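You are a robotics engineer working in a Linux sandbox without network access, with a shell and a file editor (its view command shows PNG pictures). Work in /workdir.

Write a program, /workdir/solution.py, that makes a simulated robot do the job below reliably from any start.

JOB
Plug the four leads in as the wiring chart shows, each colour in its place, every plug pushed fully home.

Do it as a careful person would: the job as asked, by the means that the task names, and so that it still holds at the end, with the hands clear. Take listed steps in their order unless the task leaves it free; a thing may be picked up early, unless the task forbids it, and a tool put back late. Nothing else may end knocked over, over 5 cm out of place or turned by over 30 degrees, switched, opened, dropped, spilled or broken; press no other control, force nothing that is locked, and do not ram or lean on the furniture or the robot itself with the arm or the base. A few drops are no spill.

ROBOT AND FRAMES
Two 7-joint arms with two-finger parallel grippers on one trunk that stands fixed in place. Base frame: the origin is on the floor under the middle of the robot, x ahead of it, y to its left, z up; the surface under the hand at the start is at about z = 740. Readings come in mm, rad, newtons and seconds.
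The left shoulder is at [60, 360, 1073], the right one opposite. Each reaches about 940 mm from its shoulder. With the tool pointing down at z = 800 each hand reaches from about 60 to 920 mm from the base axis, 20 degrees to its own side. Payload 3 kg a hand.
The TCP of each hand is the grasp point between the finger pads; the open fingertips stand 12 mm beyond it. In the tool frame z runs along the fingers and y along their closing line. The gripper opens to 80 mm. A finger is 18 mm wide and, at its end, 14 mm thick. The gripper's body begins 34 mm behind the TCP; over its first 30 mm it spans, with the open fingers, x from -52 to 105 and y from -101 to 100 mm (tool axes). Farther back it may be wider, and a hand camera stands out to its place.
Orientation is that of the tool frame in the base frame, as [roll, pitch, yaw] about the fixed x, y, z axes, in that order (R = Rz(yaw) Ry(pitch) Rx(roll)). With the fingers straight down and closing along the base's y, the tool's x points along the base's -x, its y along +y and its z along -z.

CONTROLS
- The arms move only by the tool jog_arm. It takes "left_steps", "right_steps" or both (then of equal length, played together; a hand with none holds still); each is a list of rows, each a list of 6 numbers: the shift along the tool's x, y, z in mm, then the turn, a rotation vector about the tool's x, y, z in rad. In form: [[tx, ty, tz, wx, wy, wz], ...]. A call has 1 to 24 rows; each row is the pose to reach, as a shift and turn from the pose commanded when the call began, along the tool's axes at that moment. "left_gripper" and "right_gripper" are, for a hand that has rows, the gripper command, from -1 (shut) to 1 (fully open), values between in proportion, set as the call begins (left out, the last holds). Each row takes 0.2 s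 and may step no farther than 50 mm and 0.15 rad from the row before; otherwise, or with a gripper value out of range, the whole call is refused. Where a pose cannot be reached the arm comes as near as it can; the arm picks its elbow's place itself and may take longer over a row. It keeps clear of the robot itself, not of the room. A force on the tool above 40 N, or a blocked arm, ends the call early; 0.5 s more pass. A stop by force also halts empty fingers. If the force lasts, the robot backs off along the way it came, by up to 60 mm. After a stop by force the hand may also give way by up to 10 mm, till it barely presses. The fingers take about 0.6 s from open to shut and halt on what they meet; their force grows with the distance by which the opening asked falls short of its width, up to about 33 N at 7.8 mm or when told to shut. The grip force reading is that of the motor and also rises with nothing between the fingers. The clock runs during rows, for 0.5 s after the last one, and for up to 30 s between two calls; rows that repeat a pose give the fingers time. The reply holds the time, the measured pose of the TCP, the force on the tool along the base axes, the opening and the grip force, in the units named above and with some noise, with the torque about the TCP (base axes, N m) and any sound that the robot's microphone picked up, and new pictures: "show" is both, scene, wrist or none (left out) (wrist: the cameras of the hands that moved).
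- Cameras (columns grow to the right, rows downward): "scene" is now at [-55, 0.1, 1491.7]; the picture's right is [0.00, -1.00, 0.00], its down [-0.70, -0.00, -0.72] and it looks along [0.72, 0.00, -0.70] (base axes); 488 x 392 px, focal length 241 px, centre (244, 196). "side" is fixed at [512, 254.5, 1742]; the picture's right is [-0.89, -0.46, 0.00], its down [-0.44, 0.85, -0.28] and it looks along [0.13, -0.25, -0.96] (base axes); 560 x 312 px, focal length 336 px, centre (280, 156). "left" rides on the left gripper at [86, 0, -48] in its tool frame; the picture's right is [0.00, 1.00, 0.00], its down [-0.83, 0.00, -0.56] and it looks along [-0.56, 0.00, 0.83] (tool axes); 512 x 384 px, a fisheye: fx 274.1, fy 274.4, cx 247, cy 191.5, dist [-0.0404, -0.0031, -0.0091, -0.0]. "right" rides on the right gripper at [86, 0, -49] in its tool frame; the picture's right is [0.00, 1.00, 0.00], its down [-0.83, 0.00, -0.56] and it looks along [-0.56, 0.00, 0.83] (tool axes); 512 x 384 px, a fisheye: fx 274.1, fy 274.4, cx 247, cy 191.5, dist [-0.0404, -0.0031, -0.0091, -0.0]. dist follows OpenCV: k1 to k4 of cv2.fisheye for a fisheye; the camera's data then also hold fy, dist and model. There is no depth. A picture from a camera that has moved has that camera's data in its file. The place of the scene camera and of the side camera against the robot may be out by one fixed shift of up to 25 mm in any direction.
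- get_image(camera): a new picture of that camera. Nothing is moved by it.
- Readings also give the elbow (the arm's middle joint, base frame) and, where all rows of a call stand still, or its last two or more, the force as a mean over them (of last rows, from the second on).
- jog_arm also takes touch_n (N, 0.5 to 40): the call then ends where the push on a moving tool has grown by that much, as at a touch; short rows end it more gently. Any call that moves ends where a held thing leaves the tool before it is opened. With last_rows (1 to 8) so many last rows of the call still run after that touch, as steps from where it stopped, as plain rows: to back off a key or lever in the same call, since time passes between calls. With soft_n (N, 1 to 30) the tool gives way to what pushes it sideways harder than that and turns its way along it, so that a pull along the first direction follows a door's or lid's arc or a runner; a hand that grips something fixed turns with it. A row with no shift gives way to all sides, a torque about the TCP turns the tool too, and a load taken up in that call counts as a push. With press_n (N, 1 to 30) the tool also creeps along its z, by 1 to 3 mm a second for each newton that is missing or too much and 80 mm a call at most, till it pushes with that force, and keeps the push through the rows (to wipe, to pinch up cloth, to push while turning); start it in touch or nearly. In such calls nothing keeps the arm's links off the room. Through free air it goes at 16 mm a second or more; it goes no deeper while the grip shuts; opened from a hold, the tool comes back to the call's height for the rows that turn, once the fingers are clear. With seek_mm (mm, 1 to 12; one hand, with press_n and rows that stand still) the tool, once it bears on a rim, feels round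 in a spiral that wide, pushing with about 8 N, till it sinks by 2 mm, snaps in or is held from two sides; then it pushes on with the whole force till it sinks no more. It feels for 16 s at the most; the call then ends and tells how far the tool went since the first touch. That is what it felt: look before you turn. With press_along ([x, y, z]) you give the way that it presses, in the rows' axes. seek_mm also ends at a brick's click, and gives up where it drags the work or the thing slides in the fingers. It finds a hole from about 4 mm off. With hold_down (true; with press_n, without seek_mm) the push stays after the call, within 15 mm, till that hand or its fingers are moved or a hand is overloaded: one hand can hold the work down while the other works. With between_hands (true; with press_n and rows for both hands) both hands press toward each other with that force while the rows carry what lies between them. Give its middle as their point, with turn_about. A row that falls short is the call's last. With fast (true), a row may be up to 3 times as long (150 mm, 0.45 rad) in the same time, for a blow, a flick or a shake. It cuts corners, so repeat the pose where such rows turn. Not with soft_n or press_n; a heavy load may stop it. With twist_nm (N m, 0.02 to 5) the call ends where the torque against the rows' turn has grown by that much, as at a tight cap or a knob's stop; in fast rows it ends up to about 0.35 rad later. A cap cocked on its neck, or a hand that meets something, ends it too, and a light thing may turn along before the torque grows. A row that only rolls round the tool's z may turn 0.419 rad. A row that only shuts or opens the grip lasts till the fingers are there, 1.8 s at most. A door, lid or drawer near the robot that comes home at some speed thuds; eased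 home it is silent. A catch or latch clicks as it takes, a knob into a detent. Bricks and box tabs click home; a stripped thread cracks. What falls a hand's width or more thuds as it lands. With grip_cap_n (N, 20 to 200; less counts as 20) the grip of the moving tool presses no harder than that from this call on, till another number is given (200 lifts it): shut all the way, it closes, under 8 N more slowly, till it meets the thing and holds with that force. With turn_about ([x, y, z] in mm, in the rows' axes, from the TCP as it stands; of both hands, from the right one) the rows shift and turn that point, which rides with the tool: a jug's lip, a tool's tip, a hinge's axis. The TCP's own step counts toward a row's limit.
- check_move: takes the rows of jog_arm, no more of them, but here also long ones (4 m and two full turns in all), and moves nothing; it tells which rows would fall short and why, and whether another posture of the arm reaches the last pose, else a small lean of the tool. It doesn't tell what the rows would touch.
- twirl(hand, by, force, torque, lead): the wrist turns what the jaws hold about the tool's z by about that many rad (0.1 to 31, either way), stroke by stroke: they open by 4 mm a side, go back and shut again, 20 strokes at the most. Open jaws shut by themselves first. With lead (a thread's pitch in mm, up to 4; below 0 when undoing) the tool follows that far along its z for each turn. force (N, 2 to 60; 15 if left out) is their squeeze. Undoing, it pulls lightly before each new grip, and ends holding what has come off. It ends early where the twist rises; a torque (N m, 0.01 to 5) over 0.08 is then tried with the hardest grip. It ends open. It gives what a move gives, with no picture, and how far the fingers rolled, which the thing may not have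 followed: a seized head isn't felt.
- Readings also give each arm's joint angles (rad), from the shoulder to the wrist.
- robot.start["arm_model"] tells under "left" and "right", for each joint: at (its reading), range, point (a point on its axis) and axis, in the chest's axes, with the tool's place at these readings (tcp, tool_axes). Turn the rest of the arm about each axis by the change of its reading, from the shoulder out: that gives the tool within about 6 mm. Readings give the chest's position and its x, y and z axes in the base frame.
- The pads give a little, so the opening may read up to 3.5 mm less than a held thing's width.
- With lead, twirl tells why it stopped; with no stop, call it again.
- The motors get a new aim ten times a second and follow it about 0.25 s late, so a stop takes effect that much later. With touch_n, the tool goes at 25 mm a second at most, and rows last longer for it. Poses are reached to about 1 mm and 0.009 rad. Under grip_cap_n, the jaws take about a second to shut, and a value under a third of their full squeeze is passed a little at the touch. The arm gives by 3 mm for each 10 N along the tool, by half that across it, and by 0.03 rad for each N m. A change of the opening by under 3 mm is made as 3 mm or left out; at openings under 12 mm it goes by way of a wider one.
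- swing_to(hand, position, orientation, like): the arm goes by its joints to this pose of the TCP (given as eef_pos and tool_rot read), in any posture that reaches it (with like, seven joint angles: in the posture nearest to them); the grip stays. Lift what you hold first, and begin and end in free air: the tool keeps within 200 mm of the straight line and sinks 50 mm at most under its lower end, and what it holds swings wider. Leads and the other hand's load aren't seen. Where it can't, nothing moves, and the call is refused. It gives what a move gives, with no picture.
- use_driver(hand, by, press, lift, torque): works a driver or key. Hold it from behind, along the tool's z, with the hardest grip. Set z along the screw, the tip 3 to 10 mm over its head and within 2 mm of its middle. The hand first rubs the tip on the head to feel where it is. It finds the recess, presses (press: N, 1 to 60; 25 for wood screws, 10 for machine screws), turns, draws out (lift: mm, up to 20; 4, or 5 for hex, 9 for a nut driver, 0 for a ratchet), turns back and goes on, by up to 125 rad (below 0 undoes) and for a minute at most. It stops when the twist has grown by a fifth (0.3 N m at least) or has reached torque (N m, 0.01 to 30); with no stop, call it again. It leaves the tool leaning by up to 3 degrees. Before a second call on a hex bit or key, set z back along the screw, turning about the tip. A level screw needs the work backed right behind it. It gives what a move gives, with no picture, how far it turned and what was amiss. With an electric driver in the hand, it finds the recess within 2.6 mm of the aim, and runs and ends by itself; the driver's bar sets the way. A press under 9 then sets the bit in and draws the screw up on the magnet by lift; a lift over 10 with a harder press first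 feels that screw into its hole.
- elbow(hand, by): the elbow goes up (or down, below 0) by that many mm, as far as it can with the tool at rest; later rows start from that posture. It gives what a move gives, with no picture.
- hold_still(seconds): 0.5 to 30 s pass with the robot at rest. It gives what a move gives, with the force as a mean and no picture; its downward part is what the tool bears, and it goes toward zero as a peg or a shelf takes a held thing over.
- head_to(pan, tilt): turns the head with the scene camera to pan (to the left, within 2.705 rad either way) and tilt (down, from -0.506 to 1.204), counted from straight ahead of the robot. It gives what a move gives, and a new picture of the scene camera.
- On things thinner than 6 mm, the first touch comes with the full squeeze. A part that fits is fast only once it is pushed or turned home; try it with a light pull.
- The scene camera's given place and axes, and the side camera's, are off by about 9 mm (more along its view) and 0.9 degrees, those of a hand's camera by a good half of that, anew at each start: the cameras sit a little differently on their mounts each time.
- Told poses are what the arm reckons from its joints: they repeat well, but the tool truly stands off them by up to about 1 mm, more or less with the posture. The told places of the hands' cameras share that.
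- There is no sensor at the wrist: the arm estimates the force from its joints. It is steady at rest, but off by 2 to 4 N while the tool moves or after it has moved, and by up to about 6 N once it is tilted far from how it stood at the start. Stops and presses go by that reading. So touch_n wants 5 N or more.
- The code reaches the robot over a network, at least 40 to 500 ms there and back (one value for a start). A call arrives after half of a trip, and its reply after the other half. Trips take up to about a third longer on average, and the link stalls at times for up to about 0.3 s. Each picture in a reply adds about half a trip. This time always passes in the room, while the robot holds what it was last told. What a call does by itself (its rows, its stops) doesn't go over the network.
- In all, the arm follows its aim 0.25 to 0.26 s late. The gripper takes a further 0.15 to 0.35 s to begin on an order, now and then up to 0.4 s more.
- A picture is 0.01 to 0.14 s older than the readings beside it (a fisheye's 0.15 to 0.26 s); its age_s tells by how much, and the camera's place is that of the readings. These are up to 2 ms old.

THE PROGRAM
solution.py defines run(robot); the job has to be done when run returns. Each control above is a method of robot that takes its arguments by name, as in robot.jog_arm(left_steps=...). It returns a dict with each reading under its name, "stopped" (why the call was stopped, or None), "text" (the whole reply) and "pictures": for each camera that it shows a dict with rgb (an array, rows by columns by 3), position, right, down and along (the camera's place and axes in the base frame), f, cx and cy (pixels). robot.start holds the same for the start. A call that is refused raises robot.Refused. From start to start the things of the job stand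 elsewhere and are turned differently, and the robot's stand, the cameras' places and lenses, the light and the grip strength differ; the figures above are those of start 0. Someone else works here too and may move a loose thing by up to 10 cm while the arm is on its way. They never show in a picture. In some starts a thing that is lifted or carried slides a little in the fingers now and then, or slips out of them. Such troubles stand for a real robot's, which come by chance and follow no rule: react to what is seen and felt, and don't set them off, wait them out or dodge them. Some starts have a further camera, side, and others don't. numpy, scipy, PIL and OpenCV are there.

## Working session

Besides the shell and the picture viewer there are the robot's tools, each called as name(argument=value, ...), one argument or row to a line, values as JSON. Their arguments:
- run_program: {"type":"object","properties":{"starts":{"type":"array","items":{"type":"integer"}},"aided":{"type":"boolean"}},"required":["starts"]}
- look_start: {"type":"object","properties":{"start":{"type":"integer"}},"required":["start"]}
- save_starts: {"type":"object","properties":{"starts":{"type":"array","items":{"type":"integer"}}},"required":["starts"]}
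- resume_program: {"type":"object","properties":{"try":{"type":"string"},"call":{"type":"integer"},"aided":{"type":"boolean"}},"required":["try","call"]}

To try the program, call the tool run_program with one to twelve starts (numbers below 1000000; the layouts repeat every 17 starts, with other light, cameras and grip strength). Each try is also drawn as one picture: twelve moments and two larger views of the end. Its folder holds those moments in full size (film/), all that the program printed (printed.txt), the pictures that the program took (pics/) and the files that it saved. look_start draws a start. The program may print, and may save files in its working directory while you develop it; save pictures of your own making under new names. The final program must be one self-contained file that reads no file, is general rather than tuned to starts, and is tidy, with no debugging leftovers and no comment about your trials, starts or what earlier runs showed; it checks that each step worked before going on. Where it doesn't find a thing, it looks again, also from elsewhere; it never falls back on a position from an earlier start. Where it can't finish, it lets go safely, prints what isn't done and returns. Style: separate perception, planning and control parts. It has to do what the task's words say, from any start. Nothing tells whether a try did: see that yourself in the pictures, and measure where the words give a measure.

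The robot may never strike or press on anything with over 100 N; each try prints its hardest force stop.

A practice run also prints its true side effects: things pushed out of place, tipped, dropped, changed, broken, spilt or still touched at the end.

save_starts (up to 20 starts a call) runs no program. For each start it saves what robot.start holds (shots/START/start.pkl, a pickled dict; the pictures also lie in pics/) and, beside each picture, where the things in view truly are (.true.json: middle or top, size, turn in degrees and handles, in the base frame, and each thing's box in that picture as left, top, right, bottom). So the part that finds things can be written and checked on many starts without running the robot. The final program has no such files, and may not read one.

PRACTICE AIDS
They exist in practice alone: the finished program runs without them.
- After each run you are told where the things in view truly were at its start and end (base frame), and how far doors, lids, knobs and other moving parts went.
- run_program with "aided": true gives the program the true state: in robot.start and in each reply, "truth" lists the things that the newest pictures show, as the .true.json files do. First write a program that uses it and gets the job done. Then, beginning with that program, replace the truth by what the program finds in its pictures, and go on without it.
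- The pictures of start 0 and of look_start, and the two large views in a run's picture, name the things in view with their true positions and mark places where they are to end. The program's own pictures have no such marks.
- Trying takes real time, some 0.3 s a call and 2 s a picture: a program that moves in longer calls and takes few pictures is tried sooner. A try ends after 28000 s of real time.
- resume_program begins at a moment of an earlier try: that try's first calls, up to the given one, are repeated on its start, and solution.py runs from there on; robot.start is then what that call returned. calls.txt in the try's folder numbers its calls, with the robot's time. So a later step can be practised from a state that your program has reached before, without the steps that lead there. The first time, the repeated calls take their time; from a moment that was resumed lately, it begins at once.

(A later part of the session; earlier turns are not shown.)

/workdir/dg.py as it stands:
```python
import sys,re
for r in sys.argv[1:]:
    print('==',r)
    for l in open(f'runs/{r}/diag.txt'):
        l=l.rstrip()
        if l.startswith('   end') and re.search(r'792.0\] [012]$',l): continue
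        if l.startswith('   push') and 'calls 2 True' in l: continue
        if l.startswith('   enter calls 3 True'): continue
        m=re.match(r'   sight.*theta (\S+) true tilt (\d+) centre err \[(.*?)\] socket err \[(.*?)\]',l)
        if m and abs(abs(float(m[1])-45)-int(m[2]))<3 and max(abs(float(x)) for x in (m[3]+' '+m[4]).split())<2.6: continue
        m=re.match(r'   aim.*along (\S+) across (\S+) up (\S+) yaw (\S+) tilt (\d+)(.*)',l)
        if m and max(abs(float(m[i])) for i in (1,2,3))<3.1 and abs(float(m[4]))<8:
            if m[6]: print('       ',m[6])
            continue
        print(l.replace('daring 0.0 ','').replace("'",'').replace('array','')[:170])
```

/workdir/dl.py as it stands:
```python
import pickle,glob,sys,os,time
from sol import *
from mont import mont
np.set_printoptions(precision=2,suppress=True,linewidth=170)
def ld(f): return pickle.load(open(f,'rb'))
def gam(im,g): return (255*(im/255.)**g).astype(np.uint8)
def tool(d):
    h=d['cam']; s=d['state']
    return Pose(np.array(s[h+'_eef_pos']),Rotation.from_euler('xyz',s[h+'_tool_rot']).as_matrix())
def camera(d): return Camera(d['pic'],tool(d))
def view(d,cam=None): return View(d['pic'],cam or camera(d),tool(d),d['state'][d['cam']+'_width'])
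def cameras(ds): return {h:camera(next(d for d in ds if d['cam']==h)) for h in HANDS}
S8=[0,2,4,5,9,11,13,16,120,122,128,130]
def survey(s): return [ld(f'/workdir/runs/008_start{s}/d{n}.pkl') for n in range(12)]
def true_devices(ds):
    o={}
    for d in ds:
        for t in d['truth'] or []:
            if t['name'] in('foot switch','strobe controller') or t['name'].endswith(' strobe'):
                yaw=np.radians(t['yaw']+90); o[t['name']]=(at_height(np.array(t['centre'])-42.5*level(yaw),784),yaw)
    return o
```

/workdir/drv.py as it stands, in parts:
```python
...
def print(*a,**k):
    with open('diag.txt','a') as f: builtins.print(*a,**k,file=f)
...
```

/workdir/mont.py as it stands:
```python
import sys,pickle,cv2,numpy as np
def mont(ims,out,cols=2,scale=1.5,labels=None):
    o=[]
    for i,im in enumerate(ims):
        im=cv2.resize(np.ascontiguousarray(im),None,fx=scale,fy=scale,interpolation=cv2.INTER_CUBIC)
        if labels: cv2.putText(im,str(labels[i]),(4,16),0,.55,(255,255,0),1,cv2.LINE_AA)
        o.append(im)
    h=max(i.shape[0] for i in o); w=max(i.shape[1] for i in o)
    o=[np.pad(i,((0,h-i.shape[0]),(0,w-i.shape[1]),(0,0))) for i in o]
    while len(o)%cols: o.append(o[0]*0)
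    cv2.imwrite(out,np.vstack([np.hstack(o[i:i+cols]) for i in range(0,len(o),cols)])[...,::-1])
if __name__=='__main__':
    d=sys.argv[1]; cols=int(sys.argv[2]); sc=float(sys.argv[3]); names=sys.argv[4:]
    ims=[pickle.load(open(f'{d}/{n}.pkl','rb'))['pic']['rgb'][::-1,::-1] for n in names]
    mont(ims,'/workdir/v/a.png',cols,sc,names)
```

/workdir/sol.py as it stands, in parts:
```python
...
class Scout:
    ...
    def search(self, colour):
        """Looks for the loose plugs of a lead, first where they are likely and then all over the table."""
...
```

```bash
cd /workdir && python3 dg.py 021_start1 021_start3 021_start8 021_start10 | cut -c1-200
```

```text
== 021_start1
[c39 d12] wiring ok True True
[c39 d12] GREEN lean 0.79 skew 0.00 (STROBE 2, LINK) right cost 3.7 yaw 0.45 t 72.7
[c77 d20] GREEN lean 0.52 skew -0.25 (STROBE 3, IN) right cost 2.0 yaw -0.30 t 131.7
         rel [-126.   37.] dir -145
   sight [c96 d25] theta 62.5 true tilt 13 centre err [-0.1  0.2  0.7] socket err [-0.1 -0.2] w 13.3
[c104 d26] BLUE lean 0.79 skew 0.00 (STROBE 1, LINK) left cost 3.4 yaw -0.00 t 174.8
[c147 d34] BLUE lean 0.52 skew 0.00 (STROBE 2, IN) right cost 2.5 yaw 0.15 t 244.5
   aim [c156 d36] err along 1.1 across 0.3 up -4.9 yaw 6 tilt 78 rel [-129.   28.] dir 161
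   sight [c169 d39] theta 59.6 true tilt 7 centre err [ 0.7  0.5 -0.8] socket err [ 0.1 -0.1] w 13.3
   push [c175 d39] from 7.6 to 30.3 calls 3 True [-2.4  0.1 19.1]
[c178 d40] YELLOW lean 0.79 skew 0.00 (PEDAL, OUT) left cost 3.2 yaw 0.30 t 302.4
[c218 d48] YELLOW lean -0.30 skew 0.00 (move, False, ([-234.,  -67.])) left cost 0.2 yaw 0.28 t 367.9
         rel [-99.  -6.] dir 159
[c239 d51] YELLOW lean 0.79 skew 0.00 (CONTROL, PEDAL) left cost 1.6 yaw 0.30 t 400.9
         rel [-191.  -54.] dir 171
[c266 d57] RED lean 0.65 skew 0.25 (STROBE 1, IN) right cost 3.6 yaw -0.00 t 439.4
[c309 d65] RED lean -0.30 skew 0.00 (move, False, ([-234.,   55.])) right cost 0.1 yaw -0.23 t 539.6
[c313 d66] Setback: the RED plug lies otherwise than was thought
[c317 d67] RED lean -0.30 skew 0.00 (move, False, ([-234.,   55.])) right cost 0.1 yaw -0.23 t 554.6
[c321 d68] Setback: the RED plug lies otherwise than was thought
[c325 d69] RED lean -0.30 skew 0.00 (move, False, ([-234.,   55.])) left cost 0.1 yaw -0.23 t 569.9
[c331 d70] Setback: the RED plug lies otherwise than was thought
[c336 d71] RED lean -0.30 skew 0.00 (move, False, ([-234.,   55.])) left cost 0.1 yaw -0.23 t 592.0
[c341 d72] Setback: the RED plug lies otherwise than was thought
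[c346 d73] RED lean 0.30 skew 0.00 (move, True, ([-231.,   54.])) right cost 0.5 yaw 2.91 t 609.2
   aim [c357 d75] err along 1.3 across 0.9 up -5.0 yaw 8 tilt 74 rel [-107.  -62.] dir 178
[c369 d76] RED lean 0.79 skew 0.00 (CONTROL, OUT) left cost 0.9 yaw -0.15 t 646.7
   aim [c379 d78] err along 0.3 across 0.5 up 1.0 yaw 9 tilt 86 rel [-183.   38.] dir 146
All leads are plugged in as the chart shows.
heights [1.2, 1.3, 1.3, 1.2, 1.3, 0.7, 1.2, 0.7, 0.5, 0.6, -0.4, -4.0, 1.1, 0.5, 16.6, -0.0, 15.2, 1.4]
DONE 8 t 733.8 calls 422 pics 89
== 021_start3
[c36 d12] wiring ok True True
[c36 d12] YELLOW lean 0.79 skew 0.00 (PEDAL, OUT) left cost 1.4 yaw -0.60 t 62.0
[c73 d20] YELLOW lean 0.65 skew 0.00 (CONTROL, PEDAL) left cost 1.1 yaw -0.15 t 118.7
         rel [-146.  -45.] dir 152
[c101 d26] RED lean 0.79 skew 0.00 (CONTROL, OUT) right cost 1.3 yaw 0.60 t 159.9
[c140 d34] GREEN lean 0.79 skew 0.00 (STROBE 2, LINK) right cost 2.7 yaw -0.15 t 221.9
[c144 d35] Setback: the GREEN plug lies otherwise than was thought
[c144 d35] GREEN lean 0.79 skew 0.00 (STROBE 2, LINK) right cost 3.0 yaw 0.60 t 229.3
[c182 d43] GREEN lean 0.52 skew -0.25 (STROBE 3, IN) right cost 1.1 yaw 0.45 t 287.7
         rel [-125.   53.] dir -149
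[c211 d49] BLUE lean 0.79 skew 0.00 (STROBE 1, LINK) left cost 2.9 yaw -0.00 t 328.6
[c249 d56] RED lean 0.79 skew 0.25 (STROBE 1, IN) left cost 1.0 yaw -0.15 t 388.4
[c254 d57] Setback: the RED plug lies otherwise than was thought
[c254 d57] BLUE lean 0.52 skew 0.00 (STROBE 2, IN) right cost 2.2 yaw 0.15 t 394.9
[c261 d58] Setback: the BLUE plug lies otherwise than was thought
[c261 d58] BLUE lean 0.65 skew -0.25 (STROBE 2, IN) right cost 1.5 yaw 0.15 t 408.1
         rel [-130.   58.] dir 149
[c286 d64] RED lean 0.65 skew 0.00 (STROBE 1, IN) left cost 1.3 yaw -0.15 t 442.0
         rel [-144.   50.] dir -159
[c343 d78] Setback: there is no free way for the left arm
All leads are plugged in as the chart shows.
heights [0.8, 0.5, 0.4, 0.7, 0.7, 1.0, 0.2, 1.0, 0.6, 1.1, 14.8, 1.4, 14.7, 11.5, 1.6, 2.1, 16.8, 1.2, 16.3, 17.2, 1.8, 0.7, 1.1, 14.7, 1.3, 14.6, 11.9, 1.6, 1.9, 0.5, 0.
DONE 8 t 622.8 calls 396 pics 91
== 021_start8
[c38 d13] wiring ok True True
[c38 d13] GREEN lean 0.79 skew 0.00 (STROBE 2, LINK) right cost 2.4 yaw -0.15 t 69.4
[c77 d21] GREEN lean 0.52 skew 0.00 (STROBE 3, IN) right cost 1.3 yaw 0.60 t 137.4
         rel [-122.  -50.] dir -141
   sight [c98 d26] theta 57.0 true tilt 7 centre err [ 2.4  0.3 -1.3] socket err [ 1.3 -0.2] w 13.6
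[c106 d27] BLUE lean 0.79 skew 0.00 (STROBE 1, LINK) left cost 2.5 yaw -0.00 t 185.7
[c153 d35] BLUE lean -0.30 skew 0.00 (move, False, ([-231.,  -44.])) right cost 0.1 yaw -0.61 t 265.1
         rel [-96.   2.] dir 157
[c175 d38] BLUE lean 0.79 skew 0.00 (STROBE 2, IN) right cost 1.4 yaw 0.15 t 303.9
         rel [-203.  -41.] dir 168
[c201 d44] YELLOW lean 0.79 skew 0.00 (PEDAL, OUT) left cost 3.3 yaw 0.30 t 343.6
[c242 d52] YELLOW lean -0.30 skew 0.00 (move, False, ([-231.,  -71.])) left cost 0.2 yaw 0.30 t 413.2
         rel [-95. -27.] dir 176
[c262 d55] YELLOW lean 0.79 skew 0.00 (CONTROL, PEDAL) left cost 0.9 yaw -0.00 t 445.8
         rel [-180.  -49.] dir 168
[c289 d61] RED lean 0.79 skew 0.00 (STROBE 1, IN) left cost 3.0 yaw -0.75 t 486.7
[c327 d69] RED lean -0.30 skew -0.40 (move, True, ([-241.,   -5.])) left cost 0.8 yaw 0.42 daring 0.5 t 577.9
         rel [-77.  36.] dir 112
[c349 d72] RED lean 0.79 skew 0.00 (CONTROL, OUT) left cost 1.1 yaw -0.15 t 612.7
         rel [-188.  -13.] dir 144
All leads are plugged in as the chart shows.
heights [1.4, 1.4, 1.1, 1.2, 0.8, 0.7, 1.1, 1.2, 1.4, 1.6, 0.8, -4.0, 1.1, 0.3, -0.0, 0.8]
DONE 8 t 678.6 calls 390 pics 83
== 021_start10
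[c39 d12] wiring ok True True
[c39 d12] YELLOW lean 0.79 skew 0.00 (PEDAL, OUT) left cost 2.5 yaw 0.30 t 86.4
[c79 d20] YELLOW lean -0.30 skew 0.00 (move, False, ([-230.,   75.])) left cost 0.2 yaw -0.32 t 165.2
         rel [-100.  -44.] dir -174
[c101 d23] YELLOW lean 0.79 skew 0.00 (CONTROL, PEDAL) left cost 0.8 yaw -0.00 t 209.0
         rel [-196.   71.] dir 146
   sight [c122 d28] theta 45.2 true tilt 1 centre err [2.1 1.  1.7] socket err [ 2.9 -1.4] w 12.9
[c130 d29] RED lean 0.79 skew 0.00 (CONTROL, OUT) right cost 3.3 yaw 0.60 t 261.8
   sight [c162 d35] theta 45.8 true tilt 2 centre err [ 1.2 -0.4  0.6] socket err [2.8 0.4] w 12.9
   push [c167 d35] from 8.3 to 28.7 calls 3 True [-8.5 -5.1 20.4]
[c174 d37] RED lean 0.52 skew -0.25 (STROBE 1, IN) left cost 1.4 yaw -0.15 t 350.6
         rel [-121.   17.] dir -136
[c205 d43] GREEN lean 0.79 skew 0.00 (STROBE 2, LINK) right cost 1.8 yaw 0.60 t 412.0
[c246 d51] GREEN lean 0.65 skew -0.25 (STROBE 3, IN) right cost 1.1 yaw 0.15 t 489.3
   aim [c253 d53] err along 1.3 across 0.5 up -8.2 yaw -9 tilt 82 rel [-136.   35.] dir -142
   sight [c268 d56] theta 51.5 true tilt 3 centre err [ 2.5  0.3 -1.1] socket err [ 1.5 -0.3] w 13.5
[c275 d57] BLUE lean 0.79 skew 0.00 (STROBE 1, LINK) left cost 3.3 yaw -0.00 t 540.5
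[c328 d65] BLUE lean -0.30 skew 0.40 (move, False, ([-235.,  -23.])) right cost 0.1 yaw -0.70 daring 0.5 t 639.7
[c334 d66] Setback: the BLUE plug lies otherwise than was thought
[c340 d68] BLUE lean -0.30 skew 0.40 (move, False, ([-235.,  -23.])) right cost 0.1 yaw -0.70 daring 0.5 t 667.0
[c344 d69] Setback: the BLUE plug lies otherwise than was thought
[c348 d70] BLUE lean -0.30 skew 0.40 (move, False, ([-235.,  -23.])) left cost 0.1 yaw -0.70 daring 0.5 t 681.9
         rel [-64.  52.] dir 110
[c372 d73] BLUE lean 0.79 skew 0.00 (STROBE 2, IN) right cost 0.7 yaw 0.15 t 731.0
         rel [-179.  -26.] dir 146
   push [c399 d78] from 9.1 to 28.8 calls 3 True [-3.5 -1.1 20.6]
[c424 d85] Setback: there is no free way for the left arm
[c442 d91] Setback: there is no free way for the left arm
Not done: the plug in CONTROL OUT is not fully home
heights [2.7, 1.9, 1.6, 2.7, 2.3, 1.7, 2.7, 1.5, 1.3, 0.4, 10.5, -0.8, 11.7, 9.6, 0.7, 1.3, 0.7, 1.0, 2.7, 1.9, 12.1, 0.9, 12.1, 10.6, 0.2, 1.0, -0.1, 0.3, 1.7, 1.2, 11.8
DONE 8 t 925.9 calls 460 pics 98
```

```bash
cd /workdir && python3 dg.py 021_start2 021_start13 | cut -c1-200; cat shs.py lg.py tt.py rb.py dev.py
```

```text
== 021_start2
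[c44 d13] wiring ok True True
[c44 d13] GREEN lean 0.79 skew 0.00 (STROBE 2, LINK) right cost 3.1 yaw -0.15 t 87.4
[c85 d21] GREEN lean 0.52 skew 0.00 (STROBE 3, IN) right cost 1.9 yaw 0.15 t 160.8
         rel [-121.  -33.] dir -146
   sight [c108 d26] theta 56.5 true tilt 7 centre err [ 2.8  0.8 -1. ] socket err [ 0.7 -0.2] w 13.3
[c115 d27] BLUE lean 0.79 skew 0.25 (STROBE 2, IN) left cost 4.3 yaw -0.45 t 207.6
[c201 d45] YELLOW lean 0.79 skew 0.00 (PEDAL, OUT) left cost 1.5 yaw -0.60 t 367.4
[c207 d46] Setback: the YELLOW plug lies otherwise than was thought
[c253 d60] YELLOW lean 0.79 skew 0.00 (PEDAL, OUT) left cost 1.5 yaw -0.60 t 465.3
[c259 d61] Setback: the YELLOW plug lies otherwise than was thought
[c304 d75] YELLOW lean 0.79 skew 0.25 (PEDAL, OUT) left cost 1.9 yaw -0.60 t 559.1
[c310 d76] Setback: the YELLOW plug lies otherwise than was thought
[c356 d90] YELLOW lean 0.79 skew 0.25 (PEDAL, OUT) left cost 1.9 yaw -0.60 t 658.3
[c362 d91] Setback: the YELLOW plug lies otherwise than was thought
[c407 d105] YELLOW lean 0.79 skew -0.25 (PEDAL, OUT) left cost 1.4 yaw -0.60 t 754.9
[c413 d106] Setback: the YELLOW plug lies otherwise than was thought
[c458 d120] YELLOW lean 0.79 skew -0.25 (PEDAL, OUT) left cost 1.5 yaw -0.60 t 853.6
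[c464 d121] Setback: the YELLOW plug lies otherwise than was thought
[c509 d135] YELLOW lean 0.65 skew 0.00 (PEDAL, OUT) left cost 1.9 yaw -0.60 t 951.6
[c515 d136] Setback: the YELLOW plug lies otherwise than was thought
[c560 d150] YELLOW lean 0.65 skew 0.00 (PEDAL, OUT) left cost 1.7 yaw 0.30 t 1048.6
[c617 d163] YELLOW lean -0.30 skew 0.00 (move, False, ([-233.,   82.])) left cost 0.1 yaw -0.34 t 1146.6
         rel [-38.  91.] dir 171
[c639 d166] YELLOW lean 0.79 skew 0.00 (CONTROL, PEDAL) left cost 1.4 yaw -0.15 t 1182.7
         rel [-169.   66.] dir -168
   sight [c660 d171] theta 42.4 true tilt 3 centre err [ 2.9 -0.2  0.4] socket err [ 2.6 -0.1] w 12.9
[c667 d172] RED lean 0.79 skew 0.00 (CONTROL, OUT) right cost 3.7 yaw 0.15 t 1224.4
[c710 d180] RED lean -0.30 skew 0.00 (move, False, ([-229.,  -83.])) left cost 0.2 yaw 0.75 t 1301.0
         rel [-71. -39.] dir 163
[c774 d196] RED lean 0.79 skew 0.00 (STROBE 1, IN) left cost 0.8 yaw 0.15 t 1421.0
         rel [-167.  -56.] dir 162
STOP no plug can be taken
heights [1.0, 0.9, 1.8, 1.4, 1.7, 1.1, 2.1]
DONE 7 t 1563.2 calls 855 pics 217
== 021_start13
[c36 d12] wiring ok True True
[c36 d12] BLUE lean 0.79 skew 0.25 (STROBE 2, IN) left cost 4.1 yaw -0.15 t 71.2
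   sight [c65 d18] theta 45.8 true tilt 1 centre err [2.6 0.3 2. ] socket err [1.6 0.1] w 13.4
[c77 d20] BLUE lean -0.30 skew 0.00 (move, False, ([-213.,   18.])) right cost 0.1 yaw 0.71 t 153.3
[c83 d21] Setback: the BLUE plug lies otherwise than was thought
[c83 d21] BLUE lean 0.52 skew 0.00 (STROBE 1, LINK) left cost 2.3 yaw -0.15 t 168.8
[c89 d22] Setback: the BLUE plug lies otherwise than was thought
[c89 d22] BLUE lean -0.30 skew 0.00 (move, False, ([-213.,   18.])) right cost 0.1 yaw 0.71 t 185.4
[c94 d23] Setback: the BLUE plug lies otherwise than was thought
[c94 d23] BLUE lean 0.52 skew 0.00 (STROBE 1, LINK) left cost 2.2 yaw -0.15 t 199.2
[c99 d24] Setback: the BLUE plug lies otherwise than was thought
[c99 d24] BLUE lean -0.30 skew 0.00 (move, False, ([-213.,   18.])) left cost 0.2 yaw 0.71 t 213.1
[c104 d25] Setback: the BLUE plug lies otherwise than was thought
[c104 d25] BLUE lean 0.52 skew 0.00 (STROBE 1, LINK) right cost 1.5 yaw 0.15 t 223.3
[c109 d26] Setback: the BLUE plug lies otherwise than was thought
[c109 d26] BLUE lean -0.30 skew 0.00 (move, False, ([-213.,   18.])) left cost 0.2 yaw 0.71 t 236.5
[c114 d27] Setback: the BLUE plug lies otherwise than was thought
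[c114 d27] BLUE lean 0.52 skew 0.00 (STROBE 1, LINK) right cost 1.4 yaw 0.15 t 250.2
[c119 d28] Setback: the BLUE plug lies otherwise than was thought
[c119 d28] BLUE lean -0.30 skew 0.00 (move, True, ([-213.,   18.])) right cost 0.1 yaw 0.71 t 263.5
[c121 d29] Setback: the BLUE plug lies otherwise than was thought
[c121 d29] BLUE lean -0.30 skew 0.00 (move, True, ([-213.,   18.])) right cost 0.1 yaw 0.71 t 267.4
STOP the BLUE plug has been moved
heights [2.8]
DONE 1 t 274.2 calls 126 pics 32
from dl import *
ims=[];L=[]
box=eval(os.environ.get('BOX','(70,260,80,330)'))
for a in sys.argv[1:]:
    d,ns=a.split(':')
    N=len(glob.glob(f'runs/{d}/d*.pkl'))
    for n in map(int,ns.split(',')):
        n%=N; p=ld(f'runs/{d}/d{n}.pkl'); im=p['pic']['rgb']
        if p['cam']=='scene': im=cv2.resize(gam(im,.6)[box[0]:box[1],box[2]:box[3]],(512,384),interpolation=cv2.INTER_CUBIC)
        else: im=gam(im,.7)[::-1,::-1]
        ims.append(im); L.append(f"{d[4:]} d{n} c{p['call']}")
mont(ims,'v/a.png',int(os.environ.get('C',4)),float(os.environ.get('Z',.75)),L)
import sys,re
d,a=sys.argv[1],int(sys.argv[2]); b=int(sys.argv[3]) if len(sys.argv)>3 else 9999
for l in open(f'runs/{d}/log.txt'):
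    m=re.match(r'\d+',l)
    if m and a<=int(m[0])<=b:
        if '-q' not in sys.argv: l=re.sub(r' q=\[.*?\]','',l)
        print(l.rstrip().replace('jog_arm','jog').replace('get_image','img')[:230])
from dl import *
d,c=sys.argv[1],sys.argv[2]; a=int(sys.argv[3]); b=int(sys.argv[4]) if len(sys.argv)>4 else 999
for n in range(a,b+1):
    try: p=ld(f'runs/{d}/d{n}.pkl')
    except: break
    print(f"d{n} c{p['call']}",np.round(p['state'][p['cam']+'_eef_pos']),[([int(v) for v in t['centre']],int(wrap(np.radians(t['yaw']+90))*57.3),t['tilt']) for t in p['truth'] or [] if t['name']==c+' plug'],[[[int(v) for v in k] for k in t['corners']] for t in p['truth'] or [] if t['name']==c+' lead'] if '-c' in sys.argv else '')
"""bench from a run's truth"""
from tb import *
def job_at(run,n):
    ds=[ld(f'runs/{run}/d{i}.pkl') for i in range(n+1)]
    r=R(); r.start=ld(f'runs/{run}/start.pkl')
    r.start.setdefault('pictures',{h:ds[0]['pic'] for h in HANDS})
    j=Job(r); b=j.bench
    for nme,(p,y) in true_devices(ds).items(): b.devices[NM[nme]]=Device(NAMES.get(nme,'STROBE'),p,y,NM[nme])
    b.wiring=WIR
    for c in WIR: b.loose[c]=[]; b.cords[c]=np.zeros((0,3))
    return j,ds
import json
def job_shot(s):
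    r=R(); r.start=ld(f'shots/{s}/start.pkl'); j=Job(r); b=j.bench
    T=[]
    for f in glob.glob(f'shots/{s}/pics/*.true.json'):
        d=json.load(open(f)); T+=d if isinstance(d,list) else d['things']
    for n,(p,y) in true_devices([{'truth':T}]).items(): b.devices[NM[n]]=Device(NAMES.get(n,'STROBE'),p,y)
    b.wiring=WIR
    for c in WIR: b.loose[c]=[]; b.cords[c]=np.zeros((0,3))
    return j,T
"""dev helpers: logging wrapper around the robot"""
import pickle,numpy as np,time
np.set_printoptions(precision=2,suppress=True,linewidth=170)
class Logged:
    def __init__(s,robot,verbose=True):
        s.r=robot; s.start=robot.start; s.Refused=robot.Refused; s.last=robot.start; s.n=0; s.truth=robot.start.get('truth'); s.f=open('log.txt','w'); s.npic=0
        pickle.dump({k:({c:{a:b for a,b in p.items() if a!='rgb'} for c,p in v.items()} if k=='pictures' else v) for k,v in robot.start.items()},open('start.pkl','wb'))
    def __getattr__(s,name):
        def f(**k):
            s.n+=1
            try: r=getattr(s.r,name)(**k)
            except s.Refused as e:
                print(s.n,name,'REFUSED',e,file=s.f,flush=True); raise
            if r.get('truth') is not None: s.truth=r['truth']
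            if 'left_eef_pos' in r:
                s.last=r
                h=k.get('hand') or ('left' if 'left_steps' in k else 'right' if 'right_steps' in k else None)
                ex=[l[:500] for l in r['text'].split('\n') if not l.startswith(('left_','right_','chest','head ','time','left joints','right joints','stops so far','truth'))]
                o={a:b for a,b in k.items() if a in('touch_n','press_n','seek_mm','left_gripper','right_gripper','soft_n')}
                if h: print(s.n,name,h[0],f"t={r['time']} p={r[h+'_eef_pos']} F={r[h+'_contact_force']} w={r[h+'_width']} q={np.array(r[h+'_joint angles'])}",
                    ('dq=%.2f'%np.abs(np.array(k['like'])-r[h+'_joint angles']).max()) if 'like' in k else '',o or '',ex or '',file=s.f,flush=True)
                else: print(s.n,name,r['time'],ex or '',file=s.f,flush=True)
            for c,p in (r.get('pictures') or {}).items():
                pickle.dump({'pic':p,'cam':c,'call':s.n,'truth':r.get('truth'),'state':{a:b for a,b in s.last.items() if a not in('pictures','text','truth','arm_model')}},open(f'd{s.npic}.pkl','wb'))
                print(s.n,name,c,f'd{s.npic}',file=s.f,flush=True); s.npic+=1
            return r
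        return f
```

```bash
cd /workdir && python3 tt.py 021_start2 blue 27 45; python3 shs.py 021_start2:27,28,29,30,31,32,33,34,35,36,37,38
```

```text
d27 c115 [ 736. -363.  847.] [([613, 284, 747], -15, 90), ([582, 168, 747], -15, 90)] 
d28 c125 [579. 291. 848.] [([613, 284, 747], -15, 90), ([582, 168, 747], -15, 90)] 
d29 c128 [598. 288. 795.] [([613, 284, 747], -15, 90), ([582, 168, 747], -15, 90)] 
d30 c132 [598. 289. 755.] [([614, 287, 747], -2, 90), ([582, 168, 747], -12, 90)] 
d31 c149 [ 629. -142.  919.] [([635, -146, 902], 149, 1), ([676, -121, 754], -50, 72)] 
d32 c151 [ 641. -145.  889.] [([648, -149, 872], 149, 1), ([683, -123, 748], -40, 81)] 
d33 c153 [ 654. -148.  859.] [([660, -151, 842], 149, 1), ([691, -121, 748], 69, 81)] 
d34 c160 [ 709. -150.  850.] [([760, -175, 792], 147, 1), ([721, -115, 747], -79, 89)] 
d35 c167 [ 621. -175.  955.] [([760, -175, 792], 147, 1), ([721, -115, 747], -79, 89)] 
d36 c169 [ 628. -195.  954.] [([760, -175, 792], 147, 1), ([721, -115, 747], -79, 89)] 
d37 c171 [ 628. -156.  954.] [([760, -175, 792], 147, 1), ([721, -115, 747], -79, 89)] 
d38 c177 [593. 349. 954.] [([760, -175, 792], 147, 1), ([721, -115, 747], -79, 89)] 
d39 c179 [592.  89. 954.] [([760, -175, 792], 147, 1), ([721, -115, 747], -79, 89)] 
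d40 c181 [ 594. -171.  954.] [([760, -175, 792], 147, 1), ([721, -115, 747], -79, 89)] 
d41 c187 [ 593. -431.  954.] [([760, -175, 792], 147, 1), ([721, -115, 747], -79, 89)] 
d42 c192 [413. 349. 954.] [([760, -175, 792], 147, 1), ([721, -115, 747], -79, 89)] 
d43 c194 [413.  89. 955.] [([760, -175, 792], 147, 1), ([721, -115, 747], -79, 89)] 
d44 c196 [ 413. -171.  955.] [([760, -175, 792], 147, 1), ([721, -115, 747], -79, 89)] 
d45 c201 [ 413. -431.  954.] [([760, -175, 792], 147, 1), ([721, -115, 747], -79, 89)] 
```

View /workdir/v/a.png

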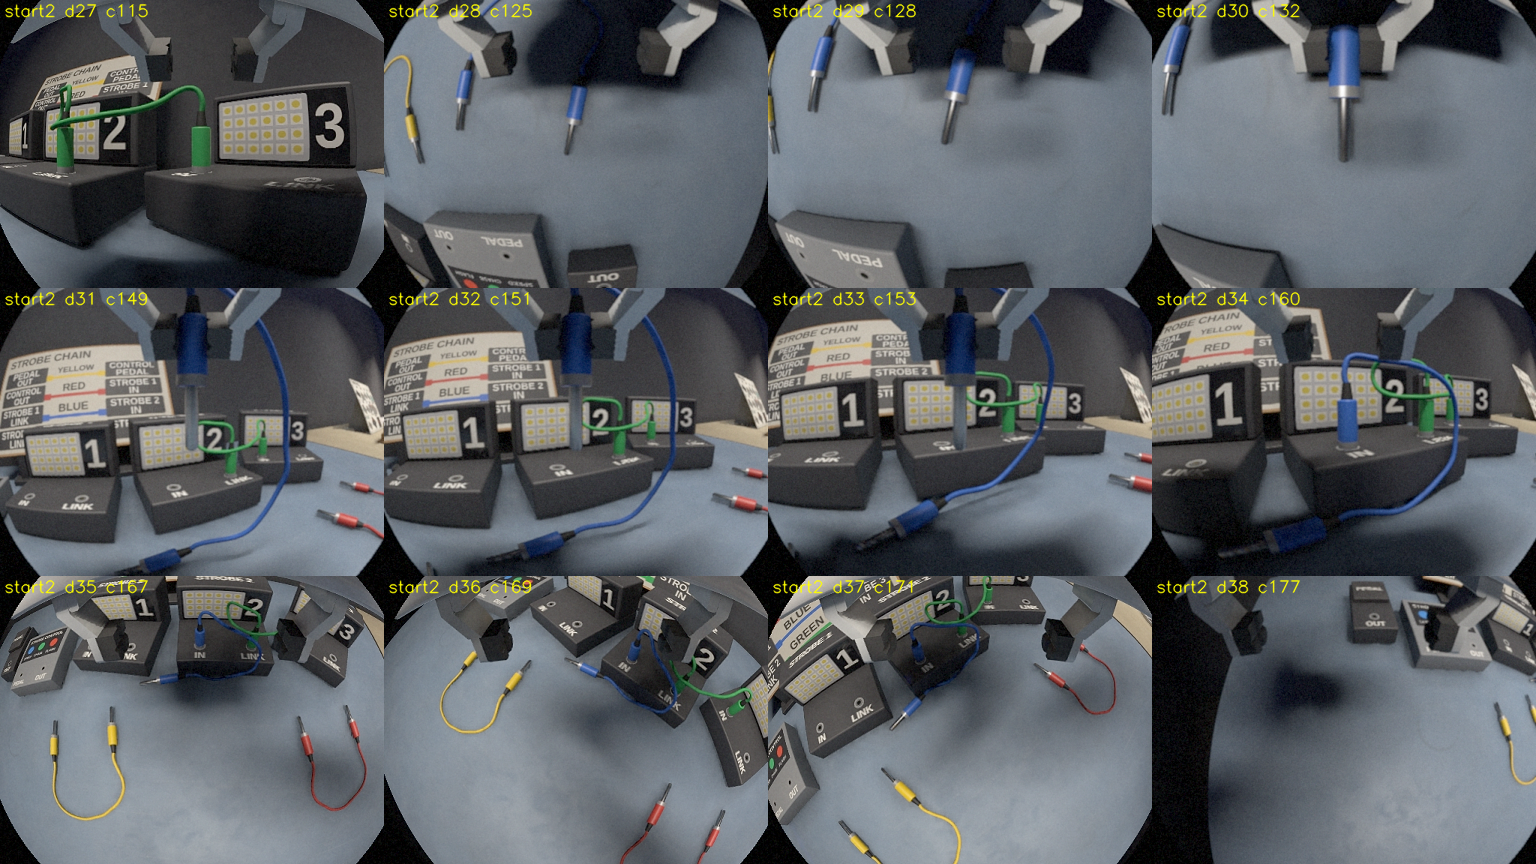

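```bash
cd /workdir; ls runs; cat t2.py tb.py
```

```text
002_start0
003_start0
004_start0
005_start0
006_start0
008_start0
008_start11
008_start120
008_start122
008_start128
008_start13
008_start130
008_start16
008_start2
008_start4
008_start5
008_start9
009_start0
009_start16
009_start5
010_start0
010_start5
011_start0
011_start5
012_start0
012_start5
013_start0
013_start5
013_start9
014_start0
014_start5
014_start9
015_start5
016_start0
016_start5
017_start0
017_start5
017_start6
017_start7
018_start0
018_start5
018_start6
018_start7
019_start6
020_start6
020_start7
021_start1
021_start10
021_start13
021_start2
021_start3
021_start8
from rb import *
import sol
Bs=[(-132,43,132),(-100,30,-157),(-131,38,-145),(-143,-33,-159),(-114,25,-146),(-150,9,-136),(-170,34,-156),(-149,54,115)]
tot=[[] for b in Bs]; t0=time.time(); by={}
for s in map(int,sys.argv[2:]):
    j,T=job_at(f'{"018" if s in(6,7) else "008"}_start{s}',9); b=j.bench; P=j.planner; P.daring=float(sys.argv[1])
    for c,(e1,e2) in WIR.items():
        for first,second in ((e1,e2),(e2,e1)):
            b.plugged={first}
            for i,(x,y,d) in enumerate(Bs):
                m=1 if (s+i)%2 else -1
                p=Plug(at_height(b.place(first)+[x,m*y,0],747),level(m*np.radians(d))); b.loose[c]=[p]
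                plan=P.plugging(c,p,second); ok=plan is not None and plan.route.cost<12
                tot[i].append((plan.grip.lean,abs(plan.grip.skew),plan.route.cost) if ok else None); by.setdefault(second,[]).append(ok)
            b.loose[c]=[]
for B,t in zip(Bs,tot):
    g=[x for x in t if x]; print(B,'%.2f'%(len(g)/len(t)),np.mean(g,0) if g else '')
print('t',round(time.time()-t0),{' '.join(k):float(round(np.mean(v),2)) for k,v in by.items()})
from dl import *
NAMES={'foot switch':'PEDAL','strobe controller':'CONTROL'}
NM={'foot switch':'PEDAL','strobe controller':'CONTROL','first strobe':'STROBE 1','second strobe':'STROBE 2','third strobe':'STROBE 3'}
WIR={"YELLOW": (("PEDAL", "OUT"), ("CONTROL", "PEDAL")), "RED": (("CONTROL", "OUT"), ("STROBE 1", "IN")),"BLUE": (("STROBE 1", "LINK"), ("STROBE 2", "IN")), "GREEN": (("STROBE 2", "LINK"), ("STROBE 3", "IN"))}
def true_plug(t):
    y=np.radians(t['yaw']+90); tl=np.radians(t['tilt']); ax=level(y)*np.sin(tl)-UP*np.cos(tl)
    return Plug(np.array(t['centre'])-11*ax,ax)
class R: pass
def job_for(s):
    ds=survey(s); r=R(); r.start=ld(f'runs/008_start{s}/start.pkl'); r.start["pictures"]={h:ds[0]["pic"] for h in HANDS}; j=Job(r); b=j.bench
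    for n,(p,y) in true_devices(ds).items(): b.devices[NM[n]]=Device(NAMES.get(n,'STROBE'),p,y)
    b.wiring=WIR
    cams=cameras(ds)
    for h in HANDS: cams[h].mount=ld('mounts.pkl')[s][h]
    for n in (0,2,3,4,1,6,8,9,10,7):
        v=view(ds[n],cams[ds[n]['cam']])
        if v.camera.cast is None: v.camera.cast=table_cast(v,np.array([560,v.position[1]*.7,0]))
        note_leads(b,v,COLOURS)
    return j
```

```bash
cd /workdir && cat > land.py <<'E'
import sys,re
from dl import *
for run in sys.argv[1:]:
    L=open(f'runs/{run}/diag.txt').read().split('\n'); seen=set()
    for i,l in enumerate(L):
        m=re.match(r"\[c(\d+) d(\d+)\] (\w+) lean (\S+) skew (\S+) \('(.*?)', '(\w+)'\) (\w+) cost (\S+) yaw (\S+)",l)
        if not m or m[3] in seen: continue
        ends=[k for k in L[i+1:i+8] if k.startswith('   end')]
        nxt=L[i+1]
        if 'Setback' in nxt or not ends: continue
        seen.add(m[3]); e=int(re.search(r' d(\d+)\]',ends[0])[1]); c=m[3].lower()
        def pl(n):
            p=ld(f'runs/{run}/d{n}.pkl'); return sorted([t for t in p['truth'] or [] if t['name']==c+' plug'],key=lambda t:-t['centre'][2]),p
        T,_=pl(e); A=np.array(T[0]['centre']); s=f"{run[4:]:8s}{m[3][:3]} {m[6][:3]}{m[6][-1]}{m[7][:1]} {m[8][0]} yaw {float(m[10]):5.2f} "
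        for n in (e-3,e-2,e-1,e):
            T,p=pl(n)
            if len(T)<2: s+=' |        ?        '; continue
            d=np.array(T[1]['centre'])-A; s+=f" | {d[0]:4.0f} {d[1]:4.0f} z{T[1]['centre'][2]-747:3.0f} t{T[1]['tilt']:2d}"
            if n==e-3: a=np.array(T[0]['centre'])-A; s=s+f" (A {a[0]:4.0f} {a[1]:4.0f})"
        print(s,f'd{e}')
E
python3 land.py 020_start6 020_start7 021_start1 021_start2 021_start3 021_start8 021_start10 021_start13
```

```text
Traceback (most recent call last):
  File "/workdir/land.py", line 4, in <module>
    L=open(f'runs/{run}/diag.txt').read().split('\n'); seen=set()
      ~~~~^^^^^^^^^^^^^^^^^^^^^^^^
FileNotFoundError: [Errno 2] No such file or directory: 'runs/020_start6/diag.txt'
```

```bash
cd /workdir && for s in 6 7; do cp runs/020_start$s/printed.txt runs/020_start$s/diag.txt; done; python3 land.py 020_start6 020_start7 021_start1 021_start2 021_start3 021_start8 021_start10 021_start13
```

```text
start6  YEL PEDLO l yaw -0.60  | -206   13 z 18 t50 (A -124   29) | -202   11 z 12 t63 | -203   29 z  7 t72 |  -92   70 z  0 t89 d16
start6  RED CONLO r yaw  0.60  | -211   46 z 17 t52 (A -129    4) | -206   48 z 10 t66 | -204   49 z  4 t76 | -173   43 z  6 t76 d31
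start6  GRE STR2L r yaw  0.60  | -205  -17 z 17 t54 (A -125  -29) | -202  -14 z 10 t67 | -197  -14 z  1 t81 | -133  -15 z  0 t90 d45
start6  BLU STR1L l yaw -0.30  | -180  -48 z 19 t49 (A -128   -2) | -174  -49 z 12 t64 | -170  -47 z  3 t79 | -144  -37 z  1 t84 d60
start7  GRE STR2L r yaw  0.60  | -188   44 z 20 t47 (A -128    3) | -186   34 z 12 t64 | -185   27 z  2 t81 | -132   10 z  0 t90 d16
start7  BLU STR1L l yaw -0.00  | -157    7 z 10 t66 (A -128    0) | -154    2 z  3 t78 | -153    0 z  1 t83 | -157    2 z  1 t81 d30
start7  YEL PEDLO l yaw  0.30  | -121   28 z 10 t67 (A -128    3) | -118   30 z  1 t81 | -135   70 z  1 t82 | -139   77 z  3 t79 d38
start7  RED CONLO l yaw  0.15  | -158  -28 z 16 t56 (A -129    1) | -154  -29 z  9 t68 | -151  -29 z  1 t81 |  -86  -27 z  0 t90 d58
start1  GRE STR2L r yaw  0.45  | -182   47 z 19 t49 (A -129    3) | -177   40 z 10 t67 | -175   42 z  2 t80 | -137   29 z  1 t86 d19
start1  BLU STR1L l yaw -0.00  | -140   26 z  9 t68 (A -129    0) | -137   26 z  1 t81 | -136   27 z  1 t81 | -140   32 z  4 t78 d33
start1  YEL PEDLO l yaw  0.30  | -118  -15 z 10 t66 (A -124  -32) | -115  -13 z  2 t80 | -115   -9 z  1 t82 | -110   -1 z  0 t90 d47
start1  RED STR1I r yaw -0.00  | -153  -69 z  7 t71 (A -125  -34) | -150  -70 z  1 t81 | -147  -71 z  1 t87 | -119  -63 z  5 t74 d64
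start2  GRE STR2L r yaw -0.15  | -116   -4 z 12 t63 (A -127   -1) | -121  -25 z  4 t77 | -129  -33 z  1 t81 | -132  -41 z  2 t81 d20
start2  BLU STR2I l yaw -0.45  |  -84   54 z  7 t72 (A -125   29) |  -77   52 z  1 t81 |  -69   54 z  1 t81 |  -39   60 z  0 t89 d34
start2  YEL PEDLO l yaw  0.30  | -157   84 z  7 t72 (A -125   36) | -152   86 z  1 t81 | -151   87 z  1 t82 |  -46   93 z  0 t90 d157
start2  RED CONLO r yaw  0.15  | -146  -41 z 18 t52 (A -124    2) | -141  -42 z 11 t64 | -137  -40 z  1 t81 |  -82  -36 z  0 t90 d179
start3  YEL PEDLO l yaw -0.60  | -186  -57 z 20 t47 (A -129   -4) | -180  -56 z 13 t62 | -176  -54 z  4 t78 | -157  -40 z  1 t81 d19
start3  RED CONLO r yaw  0.60  | -197   46 z 18 t51 (A -128    3) | -192   44 z 10 t67 | -189   44 z  1 t81 | -162   44 z  1 t84 d33
start3  GRE STR2L r yaw  0.60  | -180   94 z 20 t46 (A -125   38) | -180   81 z 10 t66 | -182   74 z  1 t81 | -135   45 z  0 t89 d42
start3  BLU STR1L l yaw -0.00  | -144   48 z  7 t72 (A -124   34) | -142   48 z  1 t81 | -140   49 z  1 t87 | -141   63 z  1 t81 d56
start8  GRE STR2L r yaw -0.15  | -121  -19 z 11 t65 (A -127   -2) | -118  -20 z  3 t78 | -128  -43 z  1 t82 | -130  -59 z  2 t81 d20
start8  BLU STR1L l yaw -0.00  | -150    2 z 10 t67 (A -128    0) | -146    3 z  3 t79 | -144    4 z  1 t87 | -106    7 z  0 t90 d34
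start8  YEL PEDLO l yaw  0.30  | -112  -31 z 11 t65 (A -124  -31) | -109  -30 z  3 t79 | -108  -30 z  1 t84 | -106  -26 z  0 t90 d51
start8  RED STR1I l yaw -0.75  | -106   37 z 11 t66 (A -126   28) | -100   38 z  3 t78 |  -96   41 z  1 t81 |  -84   47 z  0 t90 d68
start10 YEL PEDLO l yaw  0.30  | -147  -43 z  8 t71 (A -126  -31) | -144  -46 z  1 t82 | -143  -47 z  0 t90 | -111  -45 z  0 t90 d19
start10 RED CONLO r yaw  0.60  | -211   41 z 17 t53 (A -127    2) | -205   31 z  9 t69 | -201   15 z  1 t81 | -128    8 z  0 t90 d36
start10 GRE STR2L r yaw  0.60  | -219   49 z 17 t53 (A -129    4) | -214   51 z 10 t67 | -210   50 z  1 t81 | -145   27 z  1 t82 d50
start10 BLU STR1L l yaw -0.00  |  -85   55 z  6 t73 (A -127    0) |  -79   57 z  1 t81 |  -76   60 z  1 t82 |  -65   64 z  0 t90 d64
start13 BLU STR2I l yaw -0.15  | -117  -28 z 13 t61 (A -128   -1) | -113  -27 z  6 t74 | -114  -27 z  7 t71 | -113  -26 z  6 t73 d19
```

```bash
cd /workdir && python3 tt.py 021_start13 blue 20 31 | cut -c1-150; grep -n "img\|get_image" runs/021_start3/log.txt | tail -22 | awk '{printf "%s ",$NF}'; echo; tail -2 runs/021_start3/diag.txt; python3 shs.py 021_start13:20,21,22,29,30 021_start3:70,71,72,73,74,75,76
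```

```text
d20 c77 [561. -24. 955.] [([700, -24, 792], 177, 0), ([587, -50, 753], -13, 73)] 
d21 c83 [597. -51. 853.] [([700, -24, 792], 177, 0), ([587, -50, 753], -13, 73)] 
d22 c89 [604. -53. 852.] [([700, -24, 792], 177, 0), ([587, -50, 753], -13, 73)] 
d23 c94 [593. -51. 853.] [([700, -24, 792], 177, 0), ([587, -50, 753], -13, 73)] 
d24 c99 [604. -55. 851.] [([700, -24, 792], 177, 0), ([587, -50, 753], -13, 73)] 
d25 c104 [593. -50. 853.] [([700, -24, 792], 177, 0), ([587, -50, 753], -13, 73)] 
d26 c109 [607. -54. 852.] [([700, -24, 792], 177, 0), ([587, -50, 753], -13, 73)] 
d27 c114 [593. -52. 853.] [([700, -24, 792], 177, 0), ([587, -50, 753], -13, 73)] 
d28 c119 [605. -55. 852.] [([700, -24, 792], 177, 0), ([587, -50, 753], -13, 73)] 
d29 c121 [594. -52. 853.] [([700, -24, 792], 177, 0), ([587, -50, 753], -13, 73)] 
d30 c123 [603. -54. 852.] [([700, -24, 792], 177, 0), ([587, -50, 753], -13, 73)] 
d31 c126 [610. -54. 794.] [([700, -24, 792], 177, 0), ([587, -50, 753], -13, 73)] 
d70 d71 d72 d73 d74 d75 d76 d77 d78 d79 d80 d81 d82 d83 d84 d85 d86 d87 d88 d89 d90 d91 
heights [0.8, 0.5, 0.4, 0.7, 0.7, 1.0, 0.2, 1.0, 0.6, 1.1, 14.8, 1.4, 14.7, 11.5, 1.6, 2.1, 16.8, 1.2, 16.3, 17.2, 1.8, 0.7, 1.1, 14.7, 1.3, 14.6, 11.9, 1.6, 1.9, 0.5, 0.8, 1.2, 0.8, 0.7, 0.2, 1.3, 1.6, 2.0, 0.8, 1.4]
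DONE 8 t 622.8 calls 396 pics 91
```

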